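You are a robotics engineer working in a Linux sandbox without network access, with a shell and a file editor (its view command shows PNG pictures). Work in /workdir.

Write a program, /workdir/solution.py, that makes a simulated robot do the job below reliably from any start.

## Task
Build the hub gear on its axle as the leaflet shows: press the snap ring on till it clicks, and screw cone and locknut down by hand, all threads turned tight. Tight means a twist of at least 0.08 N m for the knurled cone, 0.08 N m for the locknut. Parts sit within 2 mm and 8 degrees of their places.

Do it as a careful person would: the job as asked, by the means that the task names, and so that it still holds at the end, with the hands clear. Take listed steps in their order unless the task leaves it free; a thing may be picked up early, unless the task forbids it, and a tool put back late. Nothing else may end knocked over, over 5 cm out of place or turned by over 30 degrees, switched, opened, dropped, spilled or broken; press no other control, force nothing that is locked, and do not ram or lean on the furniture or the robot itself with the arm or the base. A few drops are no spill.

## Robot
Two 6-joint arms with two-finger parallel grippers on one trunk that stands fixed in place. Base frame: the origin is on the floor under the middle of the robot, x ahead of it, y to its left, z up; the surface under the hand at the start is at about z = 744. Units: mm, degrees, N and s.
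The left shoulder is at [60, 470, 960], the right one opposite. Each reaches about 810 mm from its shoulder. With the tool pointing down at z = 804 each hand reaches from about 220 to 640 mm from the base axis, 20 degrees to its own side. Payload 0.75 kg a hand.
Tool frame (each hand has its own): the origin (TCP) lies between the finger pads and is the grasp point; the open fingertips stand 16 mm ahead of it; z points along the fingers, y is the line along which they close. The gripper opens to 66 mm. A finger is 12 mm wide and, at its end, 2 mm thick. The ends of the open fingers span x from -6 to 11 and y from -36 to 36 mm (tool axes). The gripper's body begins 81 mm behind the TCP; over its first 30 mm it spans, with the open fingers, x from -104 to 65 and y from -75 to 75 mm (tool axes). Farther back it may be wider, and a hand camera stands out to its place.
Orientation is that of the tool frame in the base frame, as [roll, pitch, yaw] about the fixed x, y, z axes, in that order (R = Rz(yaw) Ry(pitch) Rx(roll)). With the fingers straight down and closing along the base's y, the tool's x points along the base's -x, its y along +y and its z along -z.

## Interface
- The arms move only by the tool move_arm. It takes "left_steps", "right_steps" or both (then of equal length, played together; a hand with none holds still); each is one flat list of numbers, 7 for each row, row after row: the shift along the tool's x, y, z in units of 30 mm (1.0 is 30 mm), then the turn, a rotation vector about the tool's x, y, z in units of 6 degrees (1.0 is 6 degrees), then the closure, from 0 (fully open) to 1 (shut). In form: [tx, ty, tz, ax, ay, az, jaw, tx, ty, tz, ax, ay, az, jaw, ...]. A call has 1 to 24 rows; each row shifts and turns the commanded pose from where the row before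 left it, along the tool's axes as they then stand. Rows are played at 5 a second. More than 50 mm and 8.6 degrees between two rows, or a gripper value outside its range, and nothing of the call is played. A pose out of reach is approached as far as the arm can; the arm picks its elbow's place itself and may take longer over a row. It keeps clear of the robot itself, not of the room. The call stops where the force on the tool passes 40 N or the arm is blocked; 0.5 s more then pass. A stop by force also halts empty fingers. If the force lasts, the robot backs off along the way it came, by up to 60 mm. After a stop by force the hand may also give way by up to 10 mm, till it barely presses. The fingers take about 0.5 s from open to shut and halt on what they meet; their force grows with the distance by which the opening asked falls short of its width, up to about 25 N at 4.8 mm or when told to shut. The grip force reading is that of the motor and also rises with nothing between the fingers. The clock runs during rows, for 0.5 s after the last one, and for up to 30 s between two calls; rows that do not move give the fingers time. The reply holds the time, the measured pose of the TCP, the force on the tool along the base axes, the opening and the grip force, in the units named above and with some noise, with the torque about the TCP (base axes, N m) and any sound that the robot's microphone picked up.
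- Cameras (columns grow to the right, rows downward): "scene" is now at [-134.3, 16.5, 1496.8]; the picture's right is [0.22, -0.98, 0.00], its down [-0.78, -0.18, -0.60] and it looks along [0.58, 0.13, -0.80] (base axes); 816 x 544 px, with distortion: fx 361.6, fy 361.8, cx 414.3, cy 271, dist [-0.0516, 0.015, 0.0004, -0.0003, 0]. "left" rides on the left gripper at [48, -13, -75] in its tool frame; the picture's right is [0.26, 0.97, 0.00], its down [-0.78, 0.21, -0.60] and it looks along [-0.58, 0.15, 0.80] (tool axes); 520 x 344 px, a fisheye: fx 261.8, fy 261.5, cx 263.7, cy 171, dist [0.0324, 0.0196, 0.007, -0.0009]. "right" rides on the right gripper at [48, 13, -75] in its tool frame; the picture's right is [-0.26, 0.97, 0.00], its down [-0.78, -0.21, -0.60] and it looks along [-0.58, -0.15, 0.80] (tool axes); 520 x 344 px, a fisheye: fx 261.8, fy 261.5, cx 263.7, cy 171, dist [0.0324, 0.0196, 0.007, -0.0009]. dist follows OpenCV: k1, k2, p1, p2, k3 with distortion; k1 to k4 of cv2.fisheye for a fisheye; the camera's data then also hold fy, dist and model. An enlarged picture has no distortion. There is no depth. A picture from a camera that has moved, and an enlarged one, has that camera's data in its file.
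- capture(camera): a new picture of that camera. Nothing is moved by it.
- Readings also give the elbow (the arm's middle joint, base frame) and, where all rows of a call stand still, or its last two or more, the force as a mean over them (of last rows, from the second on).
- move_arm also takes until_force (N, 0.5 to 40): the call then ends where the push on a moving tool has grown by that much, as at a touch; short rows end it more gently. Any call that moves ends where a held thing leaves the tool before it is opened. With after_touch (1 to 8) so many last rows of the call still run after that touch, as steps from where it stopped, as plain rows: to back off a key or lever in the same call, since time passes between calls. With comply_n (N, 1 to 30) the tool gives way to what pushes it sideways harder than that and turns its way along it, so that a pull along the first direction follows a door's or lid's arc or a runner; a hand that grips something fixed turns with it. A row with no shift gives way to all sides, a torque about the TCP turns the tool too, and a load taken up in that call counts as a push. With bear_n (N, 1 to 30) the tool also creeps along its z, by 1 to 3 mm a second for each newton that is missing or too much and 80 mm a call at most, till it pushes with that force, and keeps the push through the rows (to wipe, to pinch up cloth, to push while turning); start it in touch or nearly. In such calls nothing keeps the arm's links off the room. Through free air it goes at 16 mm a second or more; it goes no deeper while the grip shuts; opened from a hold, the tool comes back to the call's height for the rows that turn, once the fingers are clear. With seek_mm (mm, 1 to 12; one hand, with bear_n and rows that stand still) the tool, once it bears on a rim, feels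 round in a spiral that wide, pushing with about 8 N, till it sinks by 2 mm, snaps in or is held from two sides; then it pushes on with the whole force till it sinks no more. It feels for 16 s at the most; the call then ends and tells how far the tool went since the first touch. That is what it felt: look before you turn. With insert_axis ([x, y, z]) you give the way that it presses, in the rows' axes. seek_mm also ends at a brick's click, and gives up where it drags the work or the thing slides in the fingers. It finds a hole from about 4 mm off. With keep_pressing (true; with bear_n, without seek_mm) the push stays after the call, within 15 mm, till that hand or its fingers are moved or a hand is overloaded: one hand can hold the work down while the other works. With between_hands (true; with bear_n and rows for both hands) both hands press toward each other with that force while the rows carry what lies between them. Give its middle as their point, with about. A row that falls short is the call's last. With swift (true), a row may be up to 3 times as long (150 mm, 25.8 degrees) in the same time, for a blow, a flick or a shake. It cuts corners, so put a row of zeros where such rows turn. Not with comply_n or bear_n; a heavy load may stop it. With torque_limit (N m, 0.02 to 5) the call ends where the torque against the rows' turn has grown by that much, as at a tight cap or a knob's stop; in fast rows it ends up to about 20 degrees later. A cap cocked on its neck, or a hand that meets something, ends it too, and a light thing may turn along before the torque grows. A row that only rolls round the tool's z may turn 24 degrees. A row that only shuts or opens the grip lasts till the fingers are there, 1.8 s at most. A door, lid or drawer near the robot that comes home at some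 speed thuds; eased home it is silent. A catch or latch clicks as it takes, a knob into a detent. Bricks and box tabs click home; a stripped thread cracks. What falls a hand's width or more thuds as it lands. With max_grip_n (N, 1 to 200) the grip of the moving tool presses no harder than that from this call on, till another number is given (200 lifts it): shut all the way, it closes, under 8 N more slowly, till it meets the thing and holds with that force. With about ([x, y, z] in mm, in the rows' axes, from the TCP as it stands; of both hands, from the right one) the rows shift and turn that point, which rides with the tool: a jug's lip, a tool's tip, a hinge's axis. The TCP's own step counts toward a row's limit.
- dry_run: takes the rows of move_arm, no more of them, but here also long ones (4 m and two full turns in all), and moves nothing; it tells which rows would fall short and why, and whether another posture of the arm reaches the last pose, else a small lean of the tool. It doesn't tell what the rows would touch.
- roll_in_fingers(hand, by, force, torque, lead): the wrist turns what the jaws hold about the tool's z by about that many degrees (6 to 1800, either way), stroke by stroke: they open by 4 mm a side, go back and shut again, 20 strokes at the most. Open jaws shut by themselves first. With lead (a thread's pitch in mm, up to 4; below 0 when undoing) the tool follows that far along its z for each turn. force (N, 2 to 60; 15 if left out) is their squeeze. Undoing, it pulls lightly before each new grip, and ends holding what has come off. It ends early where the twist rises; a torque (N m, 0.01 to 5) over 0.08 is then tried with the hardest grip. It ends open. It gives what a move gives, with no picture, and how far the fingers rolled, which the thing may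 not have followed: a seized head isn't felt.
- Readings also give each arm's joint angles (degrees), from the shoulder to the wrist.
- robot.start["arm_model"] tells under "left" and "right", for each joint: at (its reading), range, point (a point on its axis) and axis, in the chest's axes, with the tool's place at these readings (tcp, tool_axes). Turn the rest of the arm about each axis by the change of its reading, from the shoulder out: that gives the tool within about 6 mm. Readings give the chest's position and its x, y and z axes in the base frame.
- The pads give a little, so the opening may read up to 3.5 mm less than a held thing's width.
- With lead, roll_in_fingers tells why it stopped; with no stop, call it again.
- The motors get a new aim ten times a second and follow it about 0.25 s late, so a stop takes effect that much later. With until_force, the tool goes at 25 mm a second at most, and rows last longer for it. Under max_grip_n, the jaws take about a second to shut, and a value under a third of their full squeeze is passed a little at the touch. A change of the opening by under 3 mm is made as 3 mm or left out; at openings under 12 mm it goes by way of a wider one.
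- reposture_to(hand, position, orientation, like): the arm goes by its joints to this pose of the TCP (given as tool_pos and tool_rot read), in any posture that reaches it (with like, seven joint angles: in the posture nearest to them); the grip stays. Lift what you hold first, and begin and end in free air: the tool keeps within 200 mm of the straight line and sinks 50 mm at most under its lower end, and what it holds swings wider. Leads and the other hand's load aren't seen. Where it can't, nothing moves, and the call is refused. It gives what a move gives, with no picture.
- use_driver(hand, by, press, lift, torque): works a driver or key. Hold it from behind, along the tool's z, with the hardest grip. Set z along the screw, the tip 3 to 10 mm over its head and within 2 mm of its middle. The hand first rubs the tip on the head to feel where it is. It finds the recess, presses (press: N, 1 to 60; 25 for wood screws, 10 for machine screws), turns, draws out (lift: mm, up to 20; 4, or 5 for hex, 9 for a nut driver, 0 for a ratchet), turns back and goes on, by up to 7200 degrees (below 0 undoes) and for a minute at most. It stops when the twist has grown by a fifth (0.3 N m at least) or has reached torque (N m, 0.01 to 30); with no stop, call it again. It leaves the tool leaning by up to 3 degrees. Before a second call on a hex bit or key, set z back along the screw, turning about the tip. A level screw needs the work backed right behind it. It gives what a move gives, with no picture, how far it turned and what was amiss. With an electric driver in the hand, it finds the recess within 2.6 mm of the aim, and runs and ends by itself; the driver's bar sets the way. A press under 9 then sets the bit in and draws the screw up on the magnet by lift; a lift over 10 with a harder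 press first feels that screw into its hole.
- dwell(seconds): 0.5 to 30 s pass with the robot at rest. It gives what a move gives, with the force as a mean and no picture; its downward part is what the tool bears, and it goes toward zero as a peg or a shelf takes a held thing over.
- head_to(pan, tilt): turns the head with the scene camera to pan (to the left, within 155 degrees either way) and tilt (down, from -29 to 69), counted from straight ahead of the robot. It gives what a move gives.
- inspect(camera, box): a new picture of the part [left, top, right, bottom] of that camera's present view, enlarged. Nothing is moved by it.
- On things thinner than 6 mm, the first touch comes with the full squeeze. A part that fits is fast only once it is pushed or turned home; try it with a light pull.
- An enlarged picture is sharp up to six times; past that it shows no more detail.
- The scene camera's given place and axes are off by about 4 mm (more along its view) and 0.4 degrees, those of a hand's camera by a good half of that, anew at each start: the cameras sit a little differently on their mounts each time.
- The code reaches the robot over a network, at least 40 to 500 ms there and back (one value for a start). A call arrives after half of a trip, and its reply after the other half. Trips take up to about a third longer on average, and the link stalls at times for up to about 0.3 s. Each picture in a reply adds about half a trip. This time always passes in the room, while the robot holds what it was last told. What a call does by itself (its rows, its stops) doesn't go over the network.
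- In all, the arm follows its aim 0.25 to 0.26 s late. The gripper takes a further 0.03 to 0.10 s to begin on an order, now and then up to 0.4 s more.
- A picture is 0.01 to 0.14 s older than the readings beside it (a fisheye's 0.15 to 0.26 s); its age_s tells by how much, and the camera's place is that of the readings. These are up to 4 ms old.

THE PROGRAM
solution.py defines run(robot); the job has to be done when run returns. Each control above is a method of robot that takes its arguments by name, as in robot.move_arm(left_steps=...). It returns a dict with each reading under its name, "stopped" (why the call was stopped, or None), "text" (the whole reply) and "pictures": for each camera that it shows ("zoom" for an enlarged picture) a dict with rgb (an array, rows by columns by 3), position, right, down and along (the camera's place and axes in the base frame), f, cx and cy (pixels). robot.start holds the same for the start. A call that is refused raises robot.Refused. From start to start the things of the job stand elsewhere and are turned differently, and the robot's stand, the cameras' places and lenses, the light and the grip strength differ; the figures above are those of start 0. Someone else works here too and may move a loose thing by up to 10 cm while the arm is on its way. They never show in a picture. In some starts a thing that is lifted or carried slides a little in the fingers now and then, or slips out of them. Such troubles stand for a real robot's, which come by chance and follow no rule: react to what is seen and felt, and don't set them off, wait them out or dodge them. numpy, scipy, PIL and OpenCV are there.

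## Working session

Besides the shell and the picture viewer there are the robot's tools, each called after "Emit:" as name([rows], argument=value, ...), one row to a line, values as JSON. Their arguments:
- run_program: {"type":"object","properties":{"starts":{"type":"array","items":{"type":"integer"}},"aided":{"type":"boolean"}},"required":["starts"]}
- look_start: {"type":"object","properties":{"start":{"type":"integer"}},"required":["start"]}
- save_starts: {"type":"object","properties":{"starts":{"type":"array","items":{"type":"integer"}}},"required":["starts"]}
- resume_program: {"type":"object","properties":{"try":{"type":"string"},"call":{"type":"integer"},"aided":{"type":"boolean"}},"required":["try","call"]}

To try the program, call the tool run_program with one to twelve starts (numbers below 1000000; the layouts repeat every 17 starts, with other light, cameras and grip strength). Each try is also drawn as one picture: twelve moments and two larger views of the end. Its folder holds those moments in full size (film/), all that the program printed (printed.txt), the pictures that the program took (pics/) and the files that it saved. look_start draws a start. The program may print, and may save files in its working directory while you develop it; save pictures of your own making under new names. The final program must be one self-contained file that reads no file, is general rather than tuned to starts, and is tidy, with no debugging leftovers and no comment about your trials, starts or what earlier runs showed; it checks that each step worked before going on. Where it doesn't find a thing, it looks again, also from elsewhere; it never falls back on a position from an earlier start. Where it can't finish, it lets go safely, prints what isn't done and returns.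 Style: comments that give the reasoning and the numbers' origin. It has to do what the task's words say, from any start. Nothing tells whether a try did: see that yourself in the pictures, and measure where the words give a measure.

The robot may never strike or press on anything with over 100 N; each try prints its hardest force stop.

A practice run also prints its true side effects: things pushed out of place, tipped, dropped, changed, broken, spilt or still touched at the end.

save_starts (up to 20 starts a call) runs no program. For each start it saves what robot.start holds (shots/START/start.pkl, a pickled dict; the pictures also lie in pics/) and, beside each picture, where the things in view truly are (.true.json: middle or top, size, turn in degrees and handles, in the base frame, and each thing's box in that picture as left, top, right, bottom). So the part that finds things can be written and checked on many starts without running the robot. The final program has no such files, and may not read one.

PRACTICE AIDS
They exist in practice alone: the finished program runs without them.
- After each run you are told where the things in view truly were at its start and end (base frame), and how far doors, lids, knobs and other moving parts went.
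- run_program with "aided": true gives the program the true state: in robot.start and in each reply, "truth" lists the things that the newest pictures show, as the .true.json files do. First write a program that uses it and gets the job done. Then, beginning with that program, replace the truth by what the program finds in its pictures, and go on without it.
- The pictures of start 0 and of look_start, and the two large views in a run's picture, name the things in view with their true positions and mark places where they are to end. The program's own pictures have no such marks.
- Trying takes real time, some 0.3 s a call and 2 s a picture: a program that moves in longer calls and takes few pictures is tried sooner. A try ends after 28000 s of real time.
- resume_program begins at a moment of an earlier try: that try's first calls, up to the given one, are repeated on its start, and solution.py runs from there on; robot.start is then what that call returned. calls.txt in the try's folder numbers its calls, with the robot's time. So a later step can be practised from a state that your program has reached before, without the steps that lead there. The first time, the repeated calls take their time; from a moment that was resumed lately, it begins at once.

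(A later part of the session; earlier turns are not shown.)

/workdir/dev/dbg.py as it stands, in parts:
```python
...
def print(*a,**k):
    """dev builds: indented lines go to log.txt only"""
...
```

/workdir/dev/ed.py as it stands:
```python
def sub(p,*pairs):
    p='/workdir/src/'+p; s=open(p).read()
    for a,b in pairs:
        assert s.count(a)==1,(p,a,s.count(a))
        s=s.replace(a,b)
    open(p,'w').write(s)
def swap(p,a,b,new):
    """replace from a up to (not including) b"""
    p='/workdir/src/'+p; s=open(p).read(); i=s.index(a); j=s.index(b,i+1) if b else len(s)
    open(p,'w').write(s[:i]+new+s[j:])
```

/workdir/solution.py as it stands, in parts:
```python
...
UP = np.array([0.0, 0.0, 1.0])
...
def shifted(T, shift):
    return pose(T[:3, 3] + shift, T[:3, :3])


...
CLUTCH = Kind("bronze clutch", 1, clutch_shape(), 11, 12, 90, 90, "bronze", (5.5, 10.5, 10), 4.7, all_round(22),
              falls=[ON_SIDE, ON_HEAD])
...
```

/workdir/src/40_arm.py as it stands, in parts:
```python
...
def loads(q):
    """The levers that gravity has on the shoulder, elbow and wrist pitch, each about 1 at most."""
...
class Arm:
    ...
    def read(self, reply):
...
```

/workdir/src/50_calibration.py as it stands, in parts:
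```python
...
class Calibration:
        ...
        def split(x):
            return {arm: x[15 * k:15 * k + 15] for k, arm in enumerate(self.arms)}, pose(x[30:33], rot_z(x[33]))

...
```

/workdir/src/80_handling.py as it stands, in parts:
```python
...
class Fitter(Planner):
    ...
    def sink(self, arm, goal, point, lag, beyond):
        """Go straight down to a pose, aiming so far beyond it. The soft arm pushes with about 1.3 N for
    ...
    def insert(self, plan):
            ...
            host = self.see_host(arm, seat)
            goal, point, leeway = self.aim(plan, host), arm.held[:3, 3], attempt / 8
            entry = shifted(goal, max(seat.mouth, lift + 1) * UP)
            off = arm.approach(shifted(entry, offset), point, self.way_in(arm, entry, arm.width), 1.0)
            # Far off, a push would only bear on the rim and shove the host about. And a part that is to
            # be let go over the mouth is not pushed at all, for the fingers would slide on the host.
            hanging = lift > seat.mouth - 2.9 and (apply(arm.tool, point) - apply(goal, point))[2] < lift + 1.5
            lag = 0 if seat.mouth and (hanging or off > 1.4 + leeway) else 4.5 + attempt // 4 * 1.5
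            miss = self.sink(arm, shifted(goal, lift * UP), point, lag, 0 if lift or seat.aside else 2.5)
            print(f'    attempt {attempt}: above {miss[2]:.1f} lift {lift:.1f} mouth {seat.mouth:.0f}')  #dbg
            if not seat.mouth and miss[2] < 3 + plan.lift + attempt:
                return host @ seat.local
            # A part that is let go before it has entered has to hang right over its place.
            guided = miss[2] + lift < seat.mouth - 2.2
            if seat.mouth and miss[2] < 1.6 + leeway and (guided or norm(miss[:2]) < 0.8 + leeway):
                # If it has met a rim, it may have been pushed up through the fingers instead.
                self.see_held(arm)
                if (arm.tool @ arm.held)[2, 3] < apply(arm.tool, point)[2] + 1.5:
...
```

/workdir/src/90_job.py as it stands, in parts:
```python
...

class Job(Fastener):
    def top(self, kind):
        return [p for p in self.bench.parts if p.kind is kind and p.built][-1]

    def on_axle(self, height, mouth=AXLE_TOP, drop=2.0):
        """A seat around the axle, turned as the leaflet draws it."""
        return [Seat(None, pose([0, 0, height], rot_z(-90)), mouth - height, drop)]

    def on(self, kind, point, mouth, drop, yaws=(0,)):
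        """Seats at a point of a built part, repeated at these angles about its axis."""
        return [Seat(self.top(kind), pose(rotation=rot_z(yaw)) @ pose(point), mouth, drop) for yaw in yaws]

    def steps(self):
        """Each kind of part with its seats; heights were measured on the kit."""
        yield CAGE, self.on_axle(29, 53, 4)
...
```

```bash
cd /workdir && for d in runs/058_start* runs/057_start*; do echo $d; grep -B1 -A1 "tight True" $d/log.txt | grep -v "^--" | sed -E 's/twists .*(( [-0-9.]+){8}) w/twists ...\1 w/' | cut -c1-130 | paste - - - | sed 's/  */ /g' | cut -c1-230; done; python3 - <<'E'
import glob,json
f=sorted(glob.glob('/workdir/shots/*/pics/*.true.json'))
print(len(f)); 
for x in f:
    s=open(x).read()
    if 'locknut' in s:
        d=json.loads(s)
        L=d if isinstance(d,list) else [v for v in d.values() if isinstance(v,list)][0]
        for t in L:
            if 'locknut' in json.dumps(t): print(x.split('/')[3],json.dumps(t)[:200])
E
```

```text
runs/058_start75
 twists ... 0.16 0.21 0.15 0.18 0.21 0.27 0.24 0.19 w 23.0 [ 4.02 -2.98 -0.62]	 left -0.9 turns 5.8 tight True	 check knurled cone score 0.71 [-0.1 0.06 0.73 0.06 0.19 0. ]
 twists 0.37 0.28 0.28 0.2 w 18.4 [ 0.37 -0.71 0.06]	 left -0.4 turns 6.2 tight True	 check locknut score 0.79 [-0.21 -0.17 1.07 0.04 0.08 26.84]
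runs/058_start76
 twists 0.39 0.35 0.23 w 22.8 [-0.48 0.1 0.09]	 left -0.2 turns 5.8 tight True	 check knurled cone score 0.77 [-0.36 0.07 0.76 -0.38 -0.23 0. ]
 twists ... 0.1 0.12 0.1 0.08 0.15 0.22 0.26 0.57 w 16.7 [-1.01 0.78 -0.83]	 left 1.1 turns 6.0 tight True	 check locknut score 0.92 [-0.03 0.41 1.23 0.41 -0.19 4.57]
runs/058_start77
 twists ... 0.17 0.33 0.26 0.17 0.28 0.29 0.22 0.35 w 22.6 [-0.15 1.02 -0.21]	 left -0.2 turns 5.8 tight True	 check knurled cone score 0.78 [-0.13 -0.07 0.53 -0.27 0.26 0. ]
 twists 0.46 0.4 w 17.7 [-0.43 0.12 0.13]	 left 0.3 turns 6.7 tight True	 check locknut score 0.87 [ 0.1 0.06 0.82 -0.38 0.04 14.78]
runs/058_start78
 twists 0.19 0.26 0.19 0.25 0.28 0.23 0.25 w 22.6 [-1.61 0.91 -0.7 ]	 left -0.5 turns 5.8 tight True	 check knurled cone score 0.71 [-0.27 -0.02 0.21 0.2 -0.07 0. ]
 twists 0.43 0.36 0.37 w 18.3 [-0.97 -0.16 -0.26]	 left 0.1 turns 6.7 tight True	 check locknut score 0.86 [-0.13 -0.24 0.87 -0.57 -0.12 20.48]
runs/058_start79
 twists ... 0.06 0.06 0.07 0.12 0.2 0.2 0.22 0.39 w 22.5 [ 1.06 0.47 -1.24]	 left 0.6 turns 5.0 tight True	 check knurled cone score 0.76 [ 0.17 0.07 0.68 -0.06 -0.29 -0. ]
 twists ... 0.05 0.12 0.1 0.08 0.09 0.19 0.21 0.58 w 16.6 [ 0.55 -0.3 -0.75]	 left 1.1 turns 6.0 tight True	 check locknut score 0.90 [ 0. 0.15 0.8 -0.18 -0.38 4.86]
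runs/058_start80
 twists ... 0.08 0.12 0.02 0.14 0.19 0.24 0.26 0.3 w 22.4 [ 0.92 1.01 -1.13]	 left 0.1 turns 5.0 tight True	 check knurled cone score 0.78 [ 0.05 0.25 0.41 -0.05 0.23 -0. ]
 twists ... 0.05 0.07 0.02 0.06 0.14 0.19 0.44 0.47 w 16.7 [-1.53 1.14 -0.89]	 left 0.8 turns 6.0 tight True	 check locknut score 0.91 [-0.27 0.37 1.16 0.51 0.07 6.23]
runs/058_start81
 twists 0.27 0.22 0.31 0.35 w 22.8 [-0.53 0.05 0.1 ]	 left -0.5 turns 5.8 tight True	 check knurled cone score 0.77 [-0. -0.42 0.66 0.06 -0.52 0. ]
 twists ... 0.07 0.07 0.09 0.05 0.16 0.24 0.2 0.52 w 16.4 [ 0.54 -0.28 -0.47]	 left 0.6 turns 6.0 tight True	 check locknut score 0.92 [-0.27 0.28 1.08 0.46 -0.08 3.32]
runs/058_start82
 twists ... 0.08 0.07 0.07 0.11 0.24 0.21 0.21 0.23 w 22.4 [ 0.24 0.14 -1.12]	 left 0.0 turns 5.0 tight True	 check knurled cone score 0.76 [-0.01 0.13 0.5 -0.42 0.03 0.01]
 twists ... 0.08 0.1 0.05 0.12 0.19 0.39 0.37 0.3 w 18.3 [ 0.94 1.68 -0.79]	 left 0.5 turns 6.2 tight True	 check locknut score 0.90 [ 0.12 0.44 0.94 -0.02 -0.04 19.97]
runs/058_start83
 twists ... 0.06 0.06 0.07 0.07 0.2 0.2 0.21 0.24 w 22.7 [ 0.87 0.3 -0.71]	 left 1.0 turns 5.0 tight True	 check knurled cone score 0.77 [ 0.03 0.17 0.76 0.04 -0.42 0. ]
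 twists ... 0.04 0.1 0.09 0.05 0.1 0.23 0.22 0.39 w 16.6 [-0.11 0.53 -1.01]	 left 0.9 turns 6.0 tight True	 check locknut score 0.91 [ 0.15 0.33 1.17 0.38 -0.37 3.12]
runs/058_start84
 twists ... 0.1 0.04 0.03 0.12 0.19 0.22 0.27 0.38 w 22.8 [ 0.68 -0.04 -0.79]	 left 0.5 turns 5.0 tight True	 check knurled cone score 0.76 [ 0.05 -0.48 0.61 0. 0.26 0. ]
 twists ... 0.04 0.07 0.07 0.05 0.09 0.21 0.22 0.54 w 16.6 [ 0.24 0.35 -0.8 ]	 left 0.9 turns 6.0 tight True	 check locknut score 0.90 [ 0.24 0.03 0.82 0.47 -0.34 4.87]
runs/058_start85
 twists 0.22 0.21 0.3 0.36 w 23.0 [ 0.2 0.04 -0.11]	 left -0.4 turns 5.8 tight True	 check knurled cone score 0.81 [-0.3 -0.27 0.46 -0.24 0.18 -0. ]
 twists ... 0.04 0.07 0.06 0.04 0.12 0.22 0.39 0.39 w 16.9 [ 0.82 1.26 -0.58]	 left 0.2 turns 6.2 tight True	 check locknut score 0.90 [-0.22 -0.06 0.41 0.19 -0.11 7.2 ]
runs/058_start90
 twists 0.24 0.2 0.23 0.3 w 22.8 [ 0.27 -0.45 -0.15]	 left -0.3 turns 5.8 tight True	 check knurled cone score 0.75 [-0.23 0.29 0.4 -0.28 -0.5 0. ]
 twists ... 0.09 0.07 0.11 0.04 0.14 0.25 0.3 0.42 w 16.8 [-0.44 0.06 -0.61]	 left 0.5 turns 6.0 tight True	 check locknut score 0.89 [ 0.33 0.81 1.06 -0.01 -0.17 5.81]
runs/057_start53
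 twists ... 0.1 0.09 0.08 0.16 0.22 0.21 0.34 0.25 w 22.8 [ 1.18 -0.78 -1.21]	 left 0.5 turns 5.0 tight True	 check knurled cone score 0.77 [ 0.13 -0.25 0.68 -0.34 -0.2 -0. ]
 twists ... 0.02 0.08 0.06 0.06 0.14 0.21 0.21 0.54 w 16.3 [ 0.37 0.19 -0.75]	 left 1.0 turns 6.0 tight True	 check locknut score 0.91 [0.12 0.1 1.3 0.05 0.03 4.8 ]
runs/057_start54
 twists 0.33 0.31 0.23 0.22 w 22.7 [-0.68 0.01 -0.17]	 left -0.5 turns 5.8 tight True	 check knurled cone score 0.75 [-0.18 -0.48 0.51 0.48 -0.22 0. ]
 twists 0.39 0.35 0.32 w 17.8 [-2.4 1.07 -0.17]	 left -0.1 turns 6.8 tight True	 check locknut score 0.85 [ 0. -0.65 0.68 -0.27 0.17 17.96]
runs/057_start65
 twists ... 0.09 0.07 0.08 0.12 0.25 0.21 0.35 0.35 w 22.4 [ 0.2 -0.68 -0.9 ]	 left 0.3 turns 5.0 tight True	 check knurled cone score 0.74 [-0.2 0.41 0.6 -0.07 -0.16 -0. ]
 twists ... 0.06 0.05 0.09 0.06 0.11 0.19 0.35 0.6 w 16.6 [ 0.23 -0.9 -0.5 ]	 left 0.1 turns 6.3 tight True	 check locknut score 0.86 [-0.49 0.34 1.17 -0.1 0.08 5.08]
runs/057_start66
 twists ... 0.19 0.31 0.23 0.15 0.23 0.23 0.28 0.33 w 22.7 [ 0.32 -0.76 0.93]	 left -0.5 turns 5.8 tight True	 check knurled cone score 0.81 [-0. -0.12 0.32 -0.01 0.12 -0. ]
 twists 0.41 0.37 0.35 w 18.1 [ 0.07 -0.43 0.24]	 left 0.2 turns 6.7 tight True	 check locknut score 0.83 [-0.07 -0.29 0.61 -0.41 0.11 19.92]
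runs/057_start67
 twists ... 0.06 0.07 0.09 0.09 0.2 0.22 0.32 0.4 w 22.6 [ 0.14 0.02 -1.13]	 left 0.6 turns 5.0 tight True	 check knurled cone score 0.76 [ 0.13 -0.4 0.59 0.27 0.1 0. ]
 twists 0.39 0.32 0.28 w 18.3 [-2.18 0.72 -0.07]	 left -0.1 turns 6.7 tight True	 check locknut score 0.86 [-0.06 -0.86 0.82 -0.46 0. 23.12]
runs/057_start68
 twists ... 0.09 0.04 0.08 0.09 0.24 0.2 0.26 0.27 w 22.9 [-0.32 -0.65 -1.14]	 left 0.2 turns 5.0 tight True	 check knurled cone score 0.74 [-0.37 -0.06 0.39 -0.03 0.05 0. ]
 twists ... 0.05 0.04 0.08 0.08 0.1 0.25 0.2 0.43 w 16.6 [-0.7 -0.7 -0.48]	 left 0.5 turns 6.0 tight True	 check locknut score 0.84 [ 0.01 -0.06 1.06 -0.04 -0.11 4.87]
runs/057_start69
 twists ... 0.09 0.08 0.09 0.11 0.21 0.21 0.32 0.32 w 22.8 [-0.79 0.06 -0.83]	 left 0.5 turns 5.0 tight True	 check knurled cone score 0.76 [ 0.11 -0.17 0.44 -0.26 -0.16 -0. ]
 twists 0.25 0.23 0.46 w 16.3 [-0.49 0.18 0.04]	 left 0.2 turns 6.7 tight True	 check locknut score 0.86 [-0.39 -0.16 0.73 -0.32 0.29 4.01]
runs/057_start70
 twists 0.26 0.32 0.37 0.33 w 22.8 [-1.51 0.26 -0.16]	 left -0.3 turns 5.8 tight True	 check knurled cone score 0.78 [-0.34 -0.26 0.6 -0.3 -0.02 0. ]
 twists ... 0.06 0.06 0.05 0.08 0.15 0.2 0.27 0.56 w 16.5 [-0.26 0.61 -0.86]	 left 0.3 turns 6.0 tight True	 check locknut score 0.90 [-0.31 0.24 0.71 0.26 0.16 4.56]
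runs/057_start71
 twists 0.15 0.29 0.2 0.27 0.31 w 22.6 [-0.76 1.64 -0.26]	 left -0.7 turns 5.8 tight True	 check knurled cone score 0.76 [-0.32 -0.34 0.27 0.31 -0.23 0. ]
 twists 0.47 0.44 w 17.1 [-1.09 -0.12 -0.07]	 left -0.3 turns 6.8 tight True	 check locknut score 0.86 [ 0.07 -0.53 0.99 -0.16 0.01 10.03]
runs/057_start72
 twists ... 0.08 0.09 0.12 0.12 0.26 0.24 0.27 0.28 w 22.4 [ 0.42 -0.04 -1.3 ]	 left 0.6 turns 5.0 tight True	 check knurled cone score 0.77 [-0.15 -0.02 0.26 -0.12 0.04 0. ]
 twists ... 0.11 0.05 0.06 0.08 0.11 0.21 0.25 0.43 w 16.6 [ 0.04 0.06 -0.76]	 left 0.5 turns 6.0 tight True	 check locknut score 0.91 [-0.2 0.25 0.54 0.58 0.18 5.21]
runs/057_start73
 twists ... 0.08 0.09 0.08 0.12 0.23 0.24 0.35 0.25 w 22.8 [ 0.34 0.75 -0.88]	 left 0.3 turns 5.0 tight True	 check knurled cone score 0.76 [ 0.12 0.41 0.29 -0.37 0.09 0. ]
 twists 0.42 0.4 w 17.7 [-1.04 0.15 -0.49]	 left -0.2 turns 6.7 tight True	 check locknut score 0.83 [-0.11 0.07 0.73 -0.41 -0.07 14.25]
runs/057_start74
 twists 0.27 0.26 0.23 0.22 w 22.6 [ 0.7 2.17 -0.18]	 left -0.6 turns 5.8 tight True	 check knurled cone score 0.78 [-0.51 -0.3 0.57 0.05 0.04 0. ]
 twists 0.39 0.41 w 17.4 [ 0.83 0.8 -0.1 ]	 left -0.2 turns 6.7 tight True	 check locknut score 0.88 [-0.34 -0.23 0.98 -0.17 -0.05 12.5 ]
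51
```

```bash
cd /workdir && cat dev/build.py && for s in 81 82 83 76; do echo == $s; awk '/^ *(move|plan|pick).*clutch|bronze clutch/{f=1} /ball ring/{if(f&&c>3)exit} f{print; c++}' runs/058_start$s/log.txt | grep -v "^ *found\|^ *note" | tail -n 32 | cut -c1-170; done | head -150
```

```text
import glob,sys
final='final' in sys.argv
out=''
for f in sorted(glob.glob('/workdir/src/[0-9]*.py')):
    for l in open(f):
        if final and l.rstrip().endswith('#dbg'): continue
        out+=l
extra=[a for a in sys.argv[1:] if a.endswith('.py')]
if not final: out+='\n\n'+open('/workdir/dev/dbg.py').read()
for e in extra: out+='\n\n'+open(e).read()
open('/workdir/solution.py','w').write(out.rstrip()+'\n')
compile(out,'solution.py','exec'); print(len(out.splitlines()),'lines')
== 81
   lost ['ball cage', 'ball cage', 'planet carrier', 'planet pin', 'planet pin', 'planet pin', 'planet gear', 'planet gear', 'planet gear', 'gear ring', 'pawl', 'pawl', '
== 82
   lost ['ball cage', 'ball cage', 'planet carrier', 'planet pin', 'planet pin', 'planet pin', 'planet gear', 'planet gear', 'planet gear', 'gear ring', 'pawl', 'pawl', '
== 83
   lost ['ball cage', 'ball cage', 'planet carrier', 'planet pin', 'planet pin', 'planet pin', 'planet gear', 'planet gear', 'planet gear', 'gear ring', 'pawl', 'pawl', '
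== 76
   lost ['ball cage', 'ball cage', 'planet carrier', 'planet pin', 'planet pin', 'planet pin', 'planet gear', 'planet gear', 'planet gear', 'gear ring', 'pawl', 'pawl', '
```

```bash
cd /workdir && grep -n "clutch" runs/058_start82/log.txt | cut -c1-150 | tail -n +2 | head -30; a=$(grep -n "clutch" runs/058_start82/log.txt | grep -v "lost\|found" | sed -n 3p | cut -d: -f1); b=$(grep -n "clutch" runs/058_start82/log.txt | tail -1 | cut -d: -f1); sed -n "$((b-32)),${b}p" runs/058_start82/log.txt | cut -c1-170
```

```text
15:   found bronze clutch 1.03 [-88.06  59.49  -0.1 ] 3 0
238:  choose bronze clutch direct 3.1 pick 0.8 seat 2.0 lean 0
239:    loose bronze clutch score 0.72 lean 0 [ 0.11  0.65 -1.28] [343.53 129.59 743.8 ]
240:  pick bronze clutch left cost 3.0 b 78 tilt -4 turn 180 lift 2.0 slope 0
246:    held bronze clutch score 0.70 w 20.7 [-0.09 -0.09  0.07  0.07  0.04  0.24]
247:    held bronze clutch score 0.72 w 20.7 [-0.03  0.02  0.13 -0.06  0.07 -0.05]
252:    held bronze clutch score 0.71 w 20.7 [ 0.01 -0.01 -0.01  0.02  0.01  0.03]
259:    held bronze clutch score 0.68 w 20.7 [-0.03 -0.    0.07  0.29  0.02 -4.29]
260:    check bronze clutch score 0.69 [-0.56  0.31  4.56 -0.11  0.01 -4.72]
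261:    check bronze clutch score 0.74 [-0.9   0.24  4.59 -0.12  0.02 -4.51]
262:NOT SEATED bronze clutch
264:  choose bronze clutch direct 3.2 pick 1.2 seat 2.0 lean 0
265:    loose bronze clutch score 0.74 lean 0 [ 0.15 -0.27 -0.39] [430.85  69.42 810.11]
266:  pick bronze clutch left cost 3.3 b 78 tilt -4 turn 180 lift 2.0 slope 0
270:    held bronze clutch score 0.71 w 20.7 [-0.05 -0.06 -0.03 -0.11  0.12  0.23]
271:    held bronze clutch score 0.72 w 20.7 [ 0.   -0.   -0.05 -0.33 -0.08  4.44]
278:    held bronze clutch score 0.70 w 20.7 [-0.02 -0.    0.02  0.35 -0.04 -4.41]
279:    check bronze clutch score 0.71 [-0.48  0.02  0.78 -0.07  0.01 -4.43]
    held bronze clutch score 0.72 w 20.7 [-0.03  0.02  0.13 -0.06  0.07 -0.05]
    stand 0.80 n 171 [-0.04  0.05  0.12 -0.18  0.11  0.02]
    approach [ 0.6 -0.1 -3.1] [-0.1  0.1 -0.3] [0.5 0.5 3. ] [ 0.1 -1.2  1.3] elbow 64 [-0.07  0.14  1.  ] 0.9
    sink 52:0.0 48:2.6 46:4.3 [ 0.12 -1.04]
    attempt 0: above 50.2 lift 2.0 mouth 54
    held bronze clutch score 0.71 w 20.7 [ 0.01 -0.01 -0.01  0.02  0.01  0.03]
    stand 0.82 n 215 [ 0.32 -0.04  0.73 -0.16 -0.09 -0.  ]
    redo [0.7 0.1 1. ] [-0.   0.7  0.2] [ 0.2  1.3 -0.4]
    redo [ 0.4 -0.2  1.5] [-0.7  0.6  0. ] [-0.6  1.6 -0.4]
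    approach [ 0.1 -0.1  0.2] [0.2 0.5 1.2] [-0.2  0.2  0. ] [-0.4 -0.3  0.5] elbow 64 [-0.07  0.14  1.  ] 0.7
    sink 51:0.0 47:-0.4 42:-0.0 38:0.4 34:0.4 30:0.6 26:-0.2 21:-0.1 17:0.2 13:-1.2 8:-0.3 4:-0.1 -0:0.7 [-0.43 -0.15]
    attempt 1: above 0.5 lift 2.0 mouth 54
    held bronze clutch score 0.68 w 20.7 [-0.03 -0.    0.07  0.29  0.02 -4.29]
    check bronze clutch score 0.69 [-0.56  0.31  4.56 -0.11  0.01 -4.72]
    check bronze clutch score 0.74 [-0.9   0.24  4.59 -0.12  0.02 -4.51]
NOT SEATED bronze clutch
== checkpoint 11_666 call 666
  choose bronze clutch direct 3.2 pick 1.2 seat 2.0 lean 0
    loose bronze clutch score 0.74 lean 0 [ 0.15 -0.27 -0.39] [430.85  69.42 810.11]
  pick bronze clutch left cost 3.3 b 78 tilt -4 turn 180 lift 2.0 slope 0
    approach [0.6 0.9 0.3] [0.7 0.7 1.4] [-1.1  0.3  0.4] [-0.4 -0.6 -0.6] elbow 67 [0.03 0.14 1.  ] 0.7
    shut: miss [-0.7  -0.11 -0.61] 
    shut: width 20.7 of 22
    held bronze clutch score 0.71 w 20.7 [-0.05 -0.06 -0.03 -0.11  0.12  0.23]
    held bronze clutch score 0.72 w 20.7 [ 0.   -0.   -0.05 -0.33 -0.08  4.44]
    stand 0.85 n 201 [-0.06 -0.24  0.32 -0.21  0.22 -0.08]
    redo [-0.6  1.6  0.3] [-0.2  1.6  0.1] [ 0.6 -1.2  1.5]
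    redo [ 0.6 -0.2  0.7] [ 0.3  0.5 -0.9] [ 0.5  1.1 -0. ]
    approach [0.2 0.2 2.2] [0.8 1.  0.1] [-0.6 -0.2  0.2] [-0.   0.5  0.4] elbow 63 [-0.07  0.14  1.  ] 0.5
    sink 51:0.0 47:0.3 43:-0.5 38:-0.5 34:-1.2 29:-0.6 25:-0.4 20:-0.1 16:-1.0 11:-1.5 7:0.3 3:-0.6 0:0.8 -1:-0.3 [-0.62 -0.28]
    attempt 0: above -1.4 lift 2.0 mouth 54
    held bronze clutch score 0.70 w 20.7 [-0.02 -0.    0.02  0.35 -0.04 -4.41]
    check bronze clutch score 0.71 [-0.48  0.02  0.78 -0.07  0.01 -4.43]
```

```bash
cd /workdir && tail -c 200 src/40_arm.py | cat -A | tail -3; tail -c 100 src/50_calibration.py | cat -A | tail -3; grep -n "beyond\|lag = " src/80_handling.py; sed -n '/def build/,$p' src/90_job.py
```

```text
            return None$
        picture = self.robot.inspect(camera=self.side, box=box)["pictures"]["zoom"]$
        return View(picture, self.camera)$
                    yield T$
                    break$
$
202:    def sink(self, arm, goal, point, lag, beyond):
203:        """Go straight down to a pose, aiming so far beyond it. The soft arm pushes with about 1.3 N for
210:            step = min(lag - max(miss[2] - height, 0), max(miss[2] + 0.3, height + beyond), 4.5)
236:            lag = 0 if seat.mouth and (hanging or off > 1.4 + leeway) else 4.5 + attempt // 4 * 1.5
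    def build(self, kind, seats):
        """One step of the leaflet. After any trouble, the hands are freed and the bench is looked over."""
        troubles = 0  # in a row
        for arm in self.arms:
            arm.heard = ""
        for _ in range(14 + 6 * len(seats)):
            try:
                if troubles:
                    self.free_hands()
                    self.survey()
                free = [seat for seat in seats if all(p.seat is not seat for p in self.bench.parts)]
                if not free:
                    return self.finish(self.top(kind))
                self.fill(kind, free)
                troubles = 0
                checkpoint(self.robot, self, f'{sum(p.built for p in self.bench.parts):02d}_{self.robot.n}')  #dbg
            except (Trouble, self.robot.Refused) as trouble:
                print(f"Trouble: {trouble}.")
                checkpoint(self.robot, self, f't_{self.robot.n}')  #dbg
                troubles += 1
                if troubles == 8:
                    break
                if time.time() - BEGAN > 5400: print('Not done: out of real time'); raise SystemError  #dbg
        raise Trouble(f"the {kind.name} could not be fitted")


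def run(robot):
    robot = Counted(robot)  #dbg
    job = Job(robot)
    try:
        job.start()
        checkpoint(robot, job, '00')  #dbg
        for kind, seats in job.steps():
            job.build(kind, seats)
        print("Done: the hub is built, the snap ring has clicked, and cone and locknut are tight.")
    except (Trouble, robot.Refused) as trouble:
        print(f"Not done: {trouble}, so this and all later steps of the leaflet are left.")
    except Exception:  #dbg
        import traceback; print('Not done: crash'); print(traceback.format_exc()); return  #dbg
    try:
        job.free_hands()
    except (Trouble, robot.Refused) as trouble:
        print(f"Not done: the hands are not back at rest, since {trouble}.")
```

```bash
cd /workdir && sed -n 1,12p src/90_job.py && sed -n 234,242p src/80_handling.py && python3 - <<'E'
exec(open('/workdir/dev/ed.py').read())
import glob
# exactly two blank lines between the sections
for f in sorted(glob.glob('/workdir/src/[0-9]*.py'))[:-1]:
    s=open(f).read(); open(f,'w').write(s.rstrip('\n')+'\n\n\n')
sub('80_handling.py',
("""            miss = self.sink(arm, shifted(goal, lift * UP), point, lag, 0 if lift or seat.aside else 2.5)
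""","""            # The clutch has to centre the gear ring, which has play on the axle, so it is always pushed.
            beyond = 2.5 if plan.part.kind is CLUTCH or not (lift or seat.aside) else 0
            miss = self.sink(arm, shifted(goal, lift * UP), point, lag, beyond)
"""))
sub('90_job.py',
("""class Job(Fastener):
""","""class Job(Fastener):
    @property
    def faults(self):
        \"\"\"What can go wrong. A ValueError comes of reckoning with a pose that no arm reaches.\"\"\"
        return Trouble, self.robot.Refused, ValueError

"""),
("except (Trouble, self.robot.Refused) as trouble:","except self.faults as trouble:"),
("""    except (Trouble, robot.Refused) as trouble:
        print(f"Not done: {trouble}, so""","""    except job.faults as trouble:
        print(f"Not done: {trouble}, so"""),
("""    except (Trouble, robot.Refused) as trouble:
        print(f"Not done: the hands""","""    except job.faults as trouble:
        print(f"Not done: the hands"""))
E
python3 dev/build.py final && diff final_058.py solution.py; python3 dev/build.py
```

```text
# ---------------------------------------------------------------------------------------------
# The job, in the leaflet's order.
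# ---------------------------------------------------------------------------------------------

class Job(Fastener):
    def top(self, kind):
        return [p for p in self.bench.parts if p.kind is kind and p.built][-1]

    def on_axle(self, height, mouth=AXLE_TOP, drop=2.0):
        """A seat around the axle, turned as the leaflet draws it."""
        return [Seat(None, pose([0, 0, height], rot_z(-90)), mouth - height, drop)]

            # be let go over the mouth is not pushed at all, for the fingers would slide on the host.
            hanging = lift > seat.mouth - 2.9 and (apply(arm.tool, point) - apply(goal, point))[2] < lift + 1.5
            lag = 0 if seat.mouth and (hanging or off > 1.4 + leeway) else 4.5 + attempt // 4 * 1.5
            miss = self.sink(arm, shifted(goal, lift * UP), point, lag, 0 if lift or seat.aside else 2.5)
            print(f'    attempt {attempt}: above {miss[2]:.1f} lift {lift:.1f} mouth {seat.mouth:.0f}')  #dbg
            if not seat.mouth and miss[2] < 3 + plan.lift + attempt:
                return host @ seat.local
            # A part that is let go before it has entered has to hang right over its place.
            guided = miss[2] + lift < seat.mouth - 2.2
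2445 lines
972a973,974
> 
> 
1070a1073
> 
2118c2121,2123
<             miss = self.sink(arm, shifted(goal, lift * UP), point, lag, 0 if lift or seat.aside else 2.5)
---
>             # The clutch has to centre the gear ring, which has play on the axle, so it is always pushed.
>             beyond = 2.5 if plan.part.kind is CLUTCH or not (lift or seat.aside) else 0
>             miss = self.sink(arm, shifted(goal, lift * UP), point, lag, beyond)
2300a2306,2310
>     @property
>     def faults(self):
>         """What can go wrong. A ValueError comes of reckoning with a pose that no arm reaches."""
>         return Trouble, self.robot.Refused, ValueError
> 
2415c2425
<             except (Trouble, self.robot.Refused) as trouble:
---
>             except self.faults as trouble:
2430c2440
<     except (Trouble, robot.Refused) as trouble:
---
>     except job.faults as trouble:
2434c2444
<     except (Trouble, robot.Refused) as trouble:
---
>     except job.faults as trouble:
2585 lines
```

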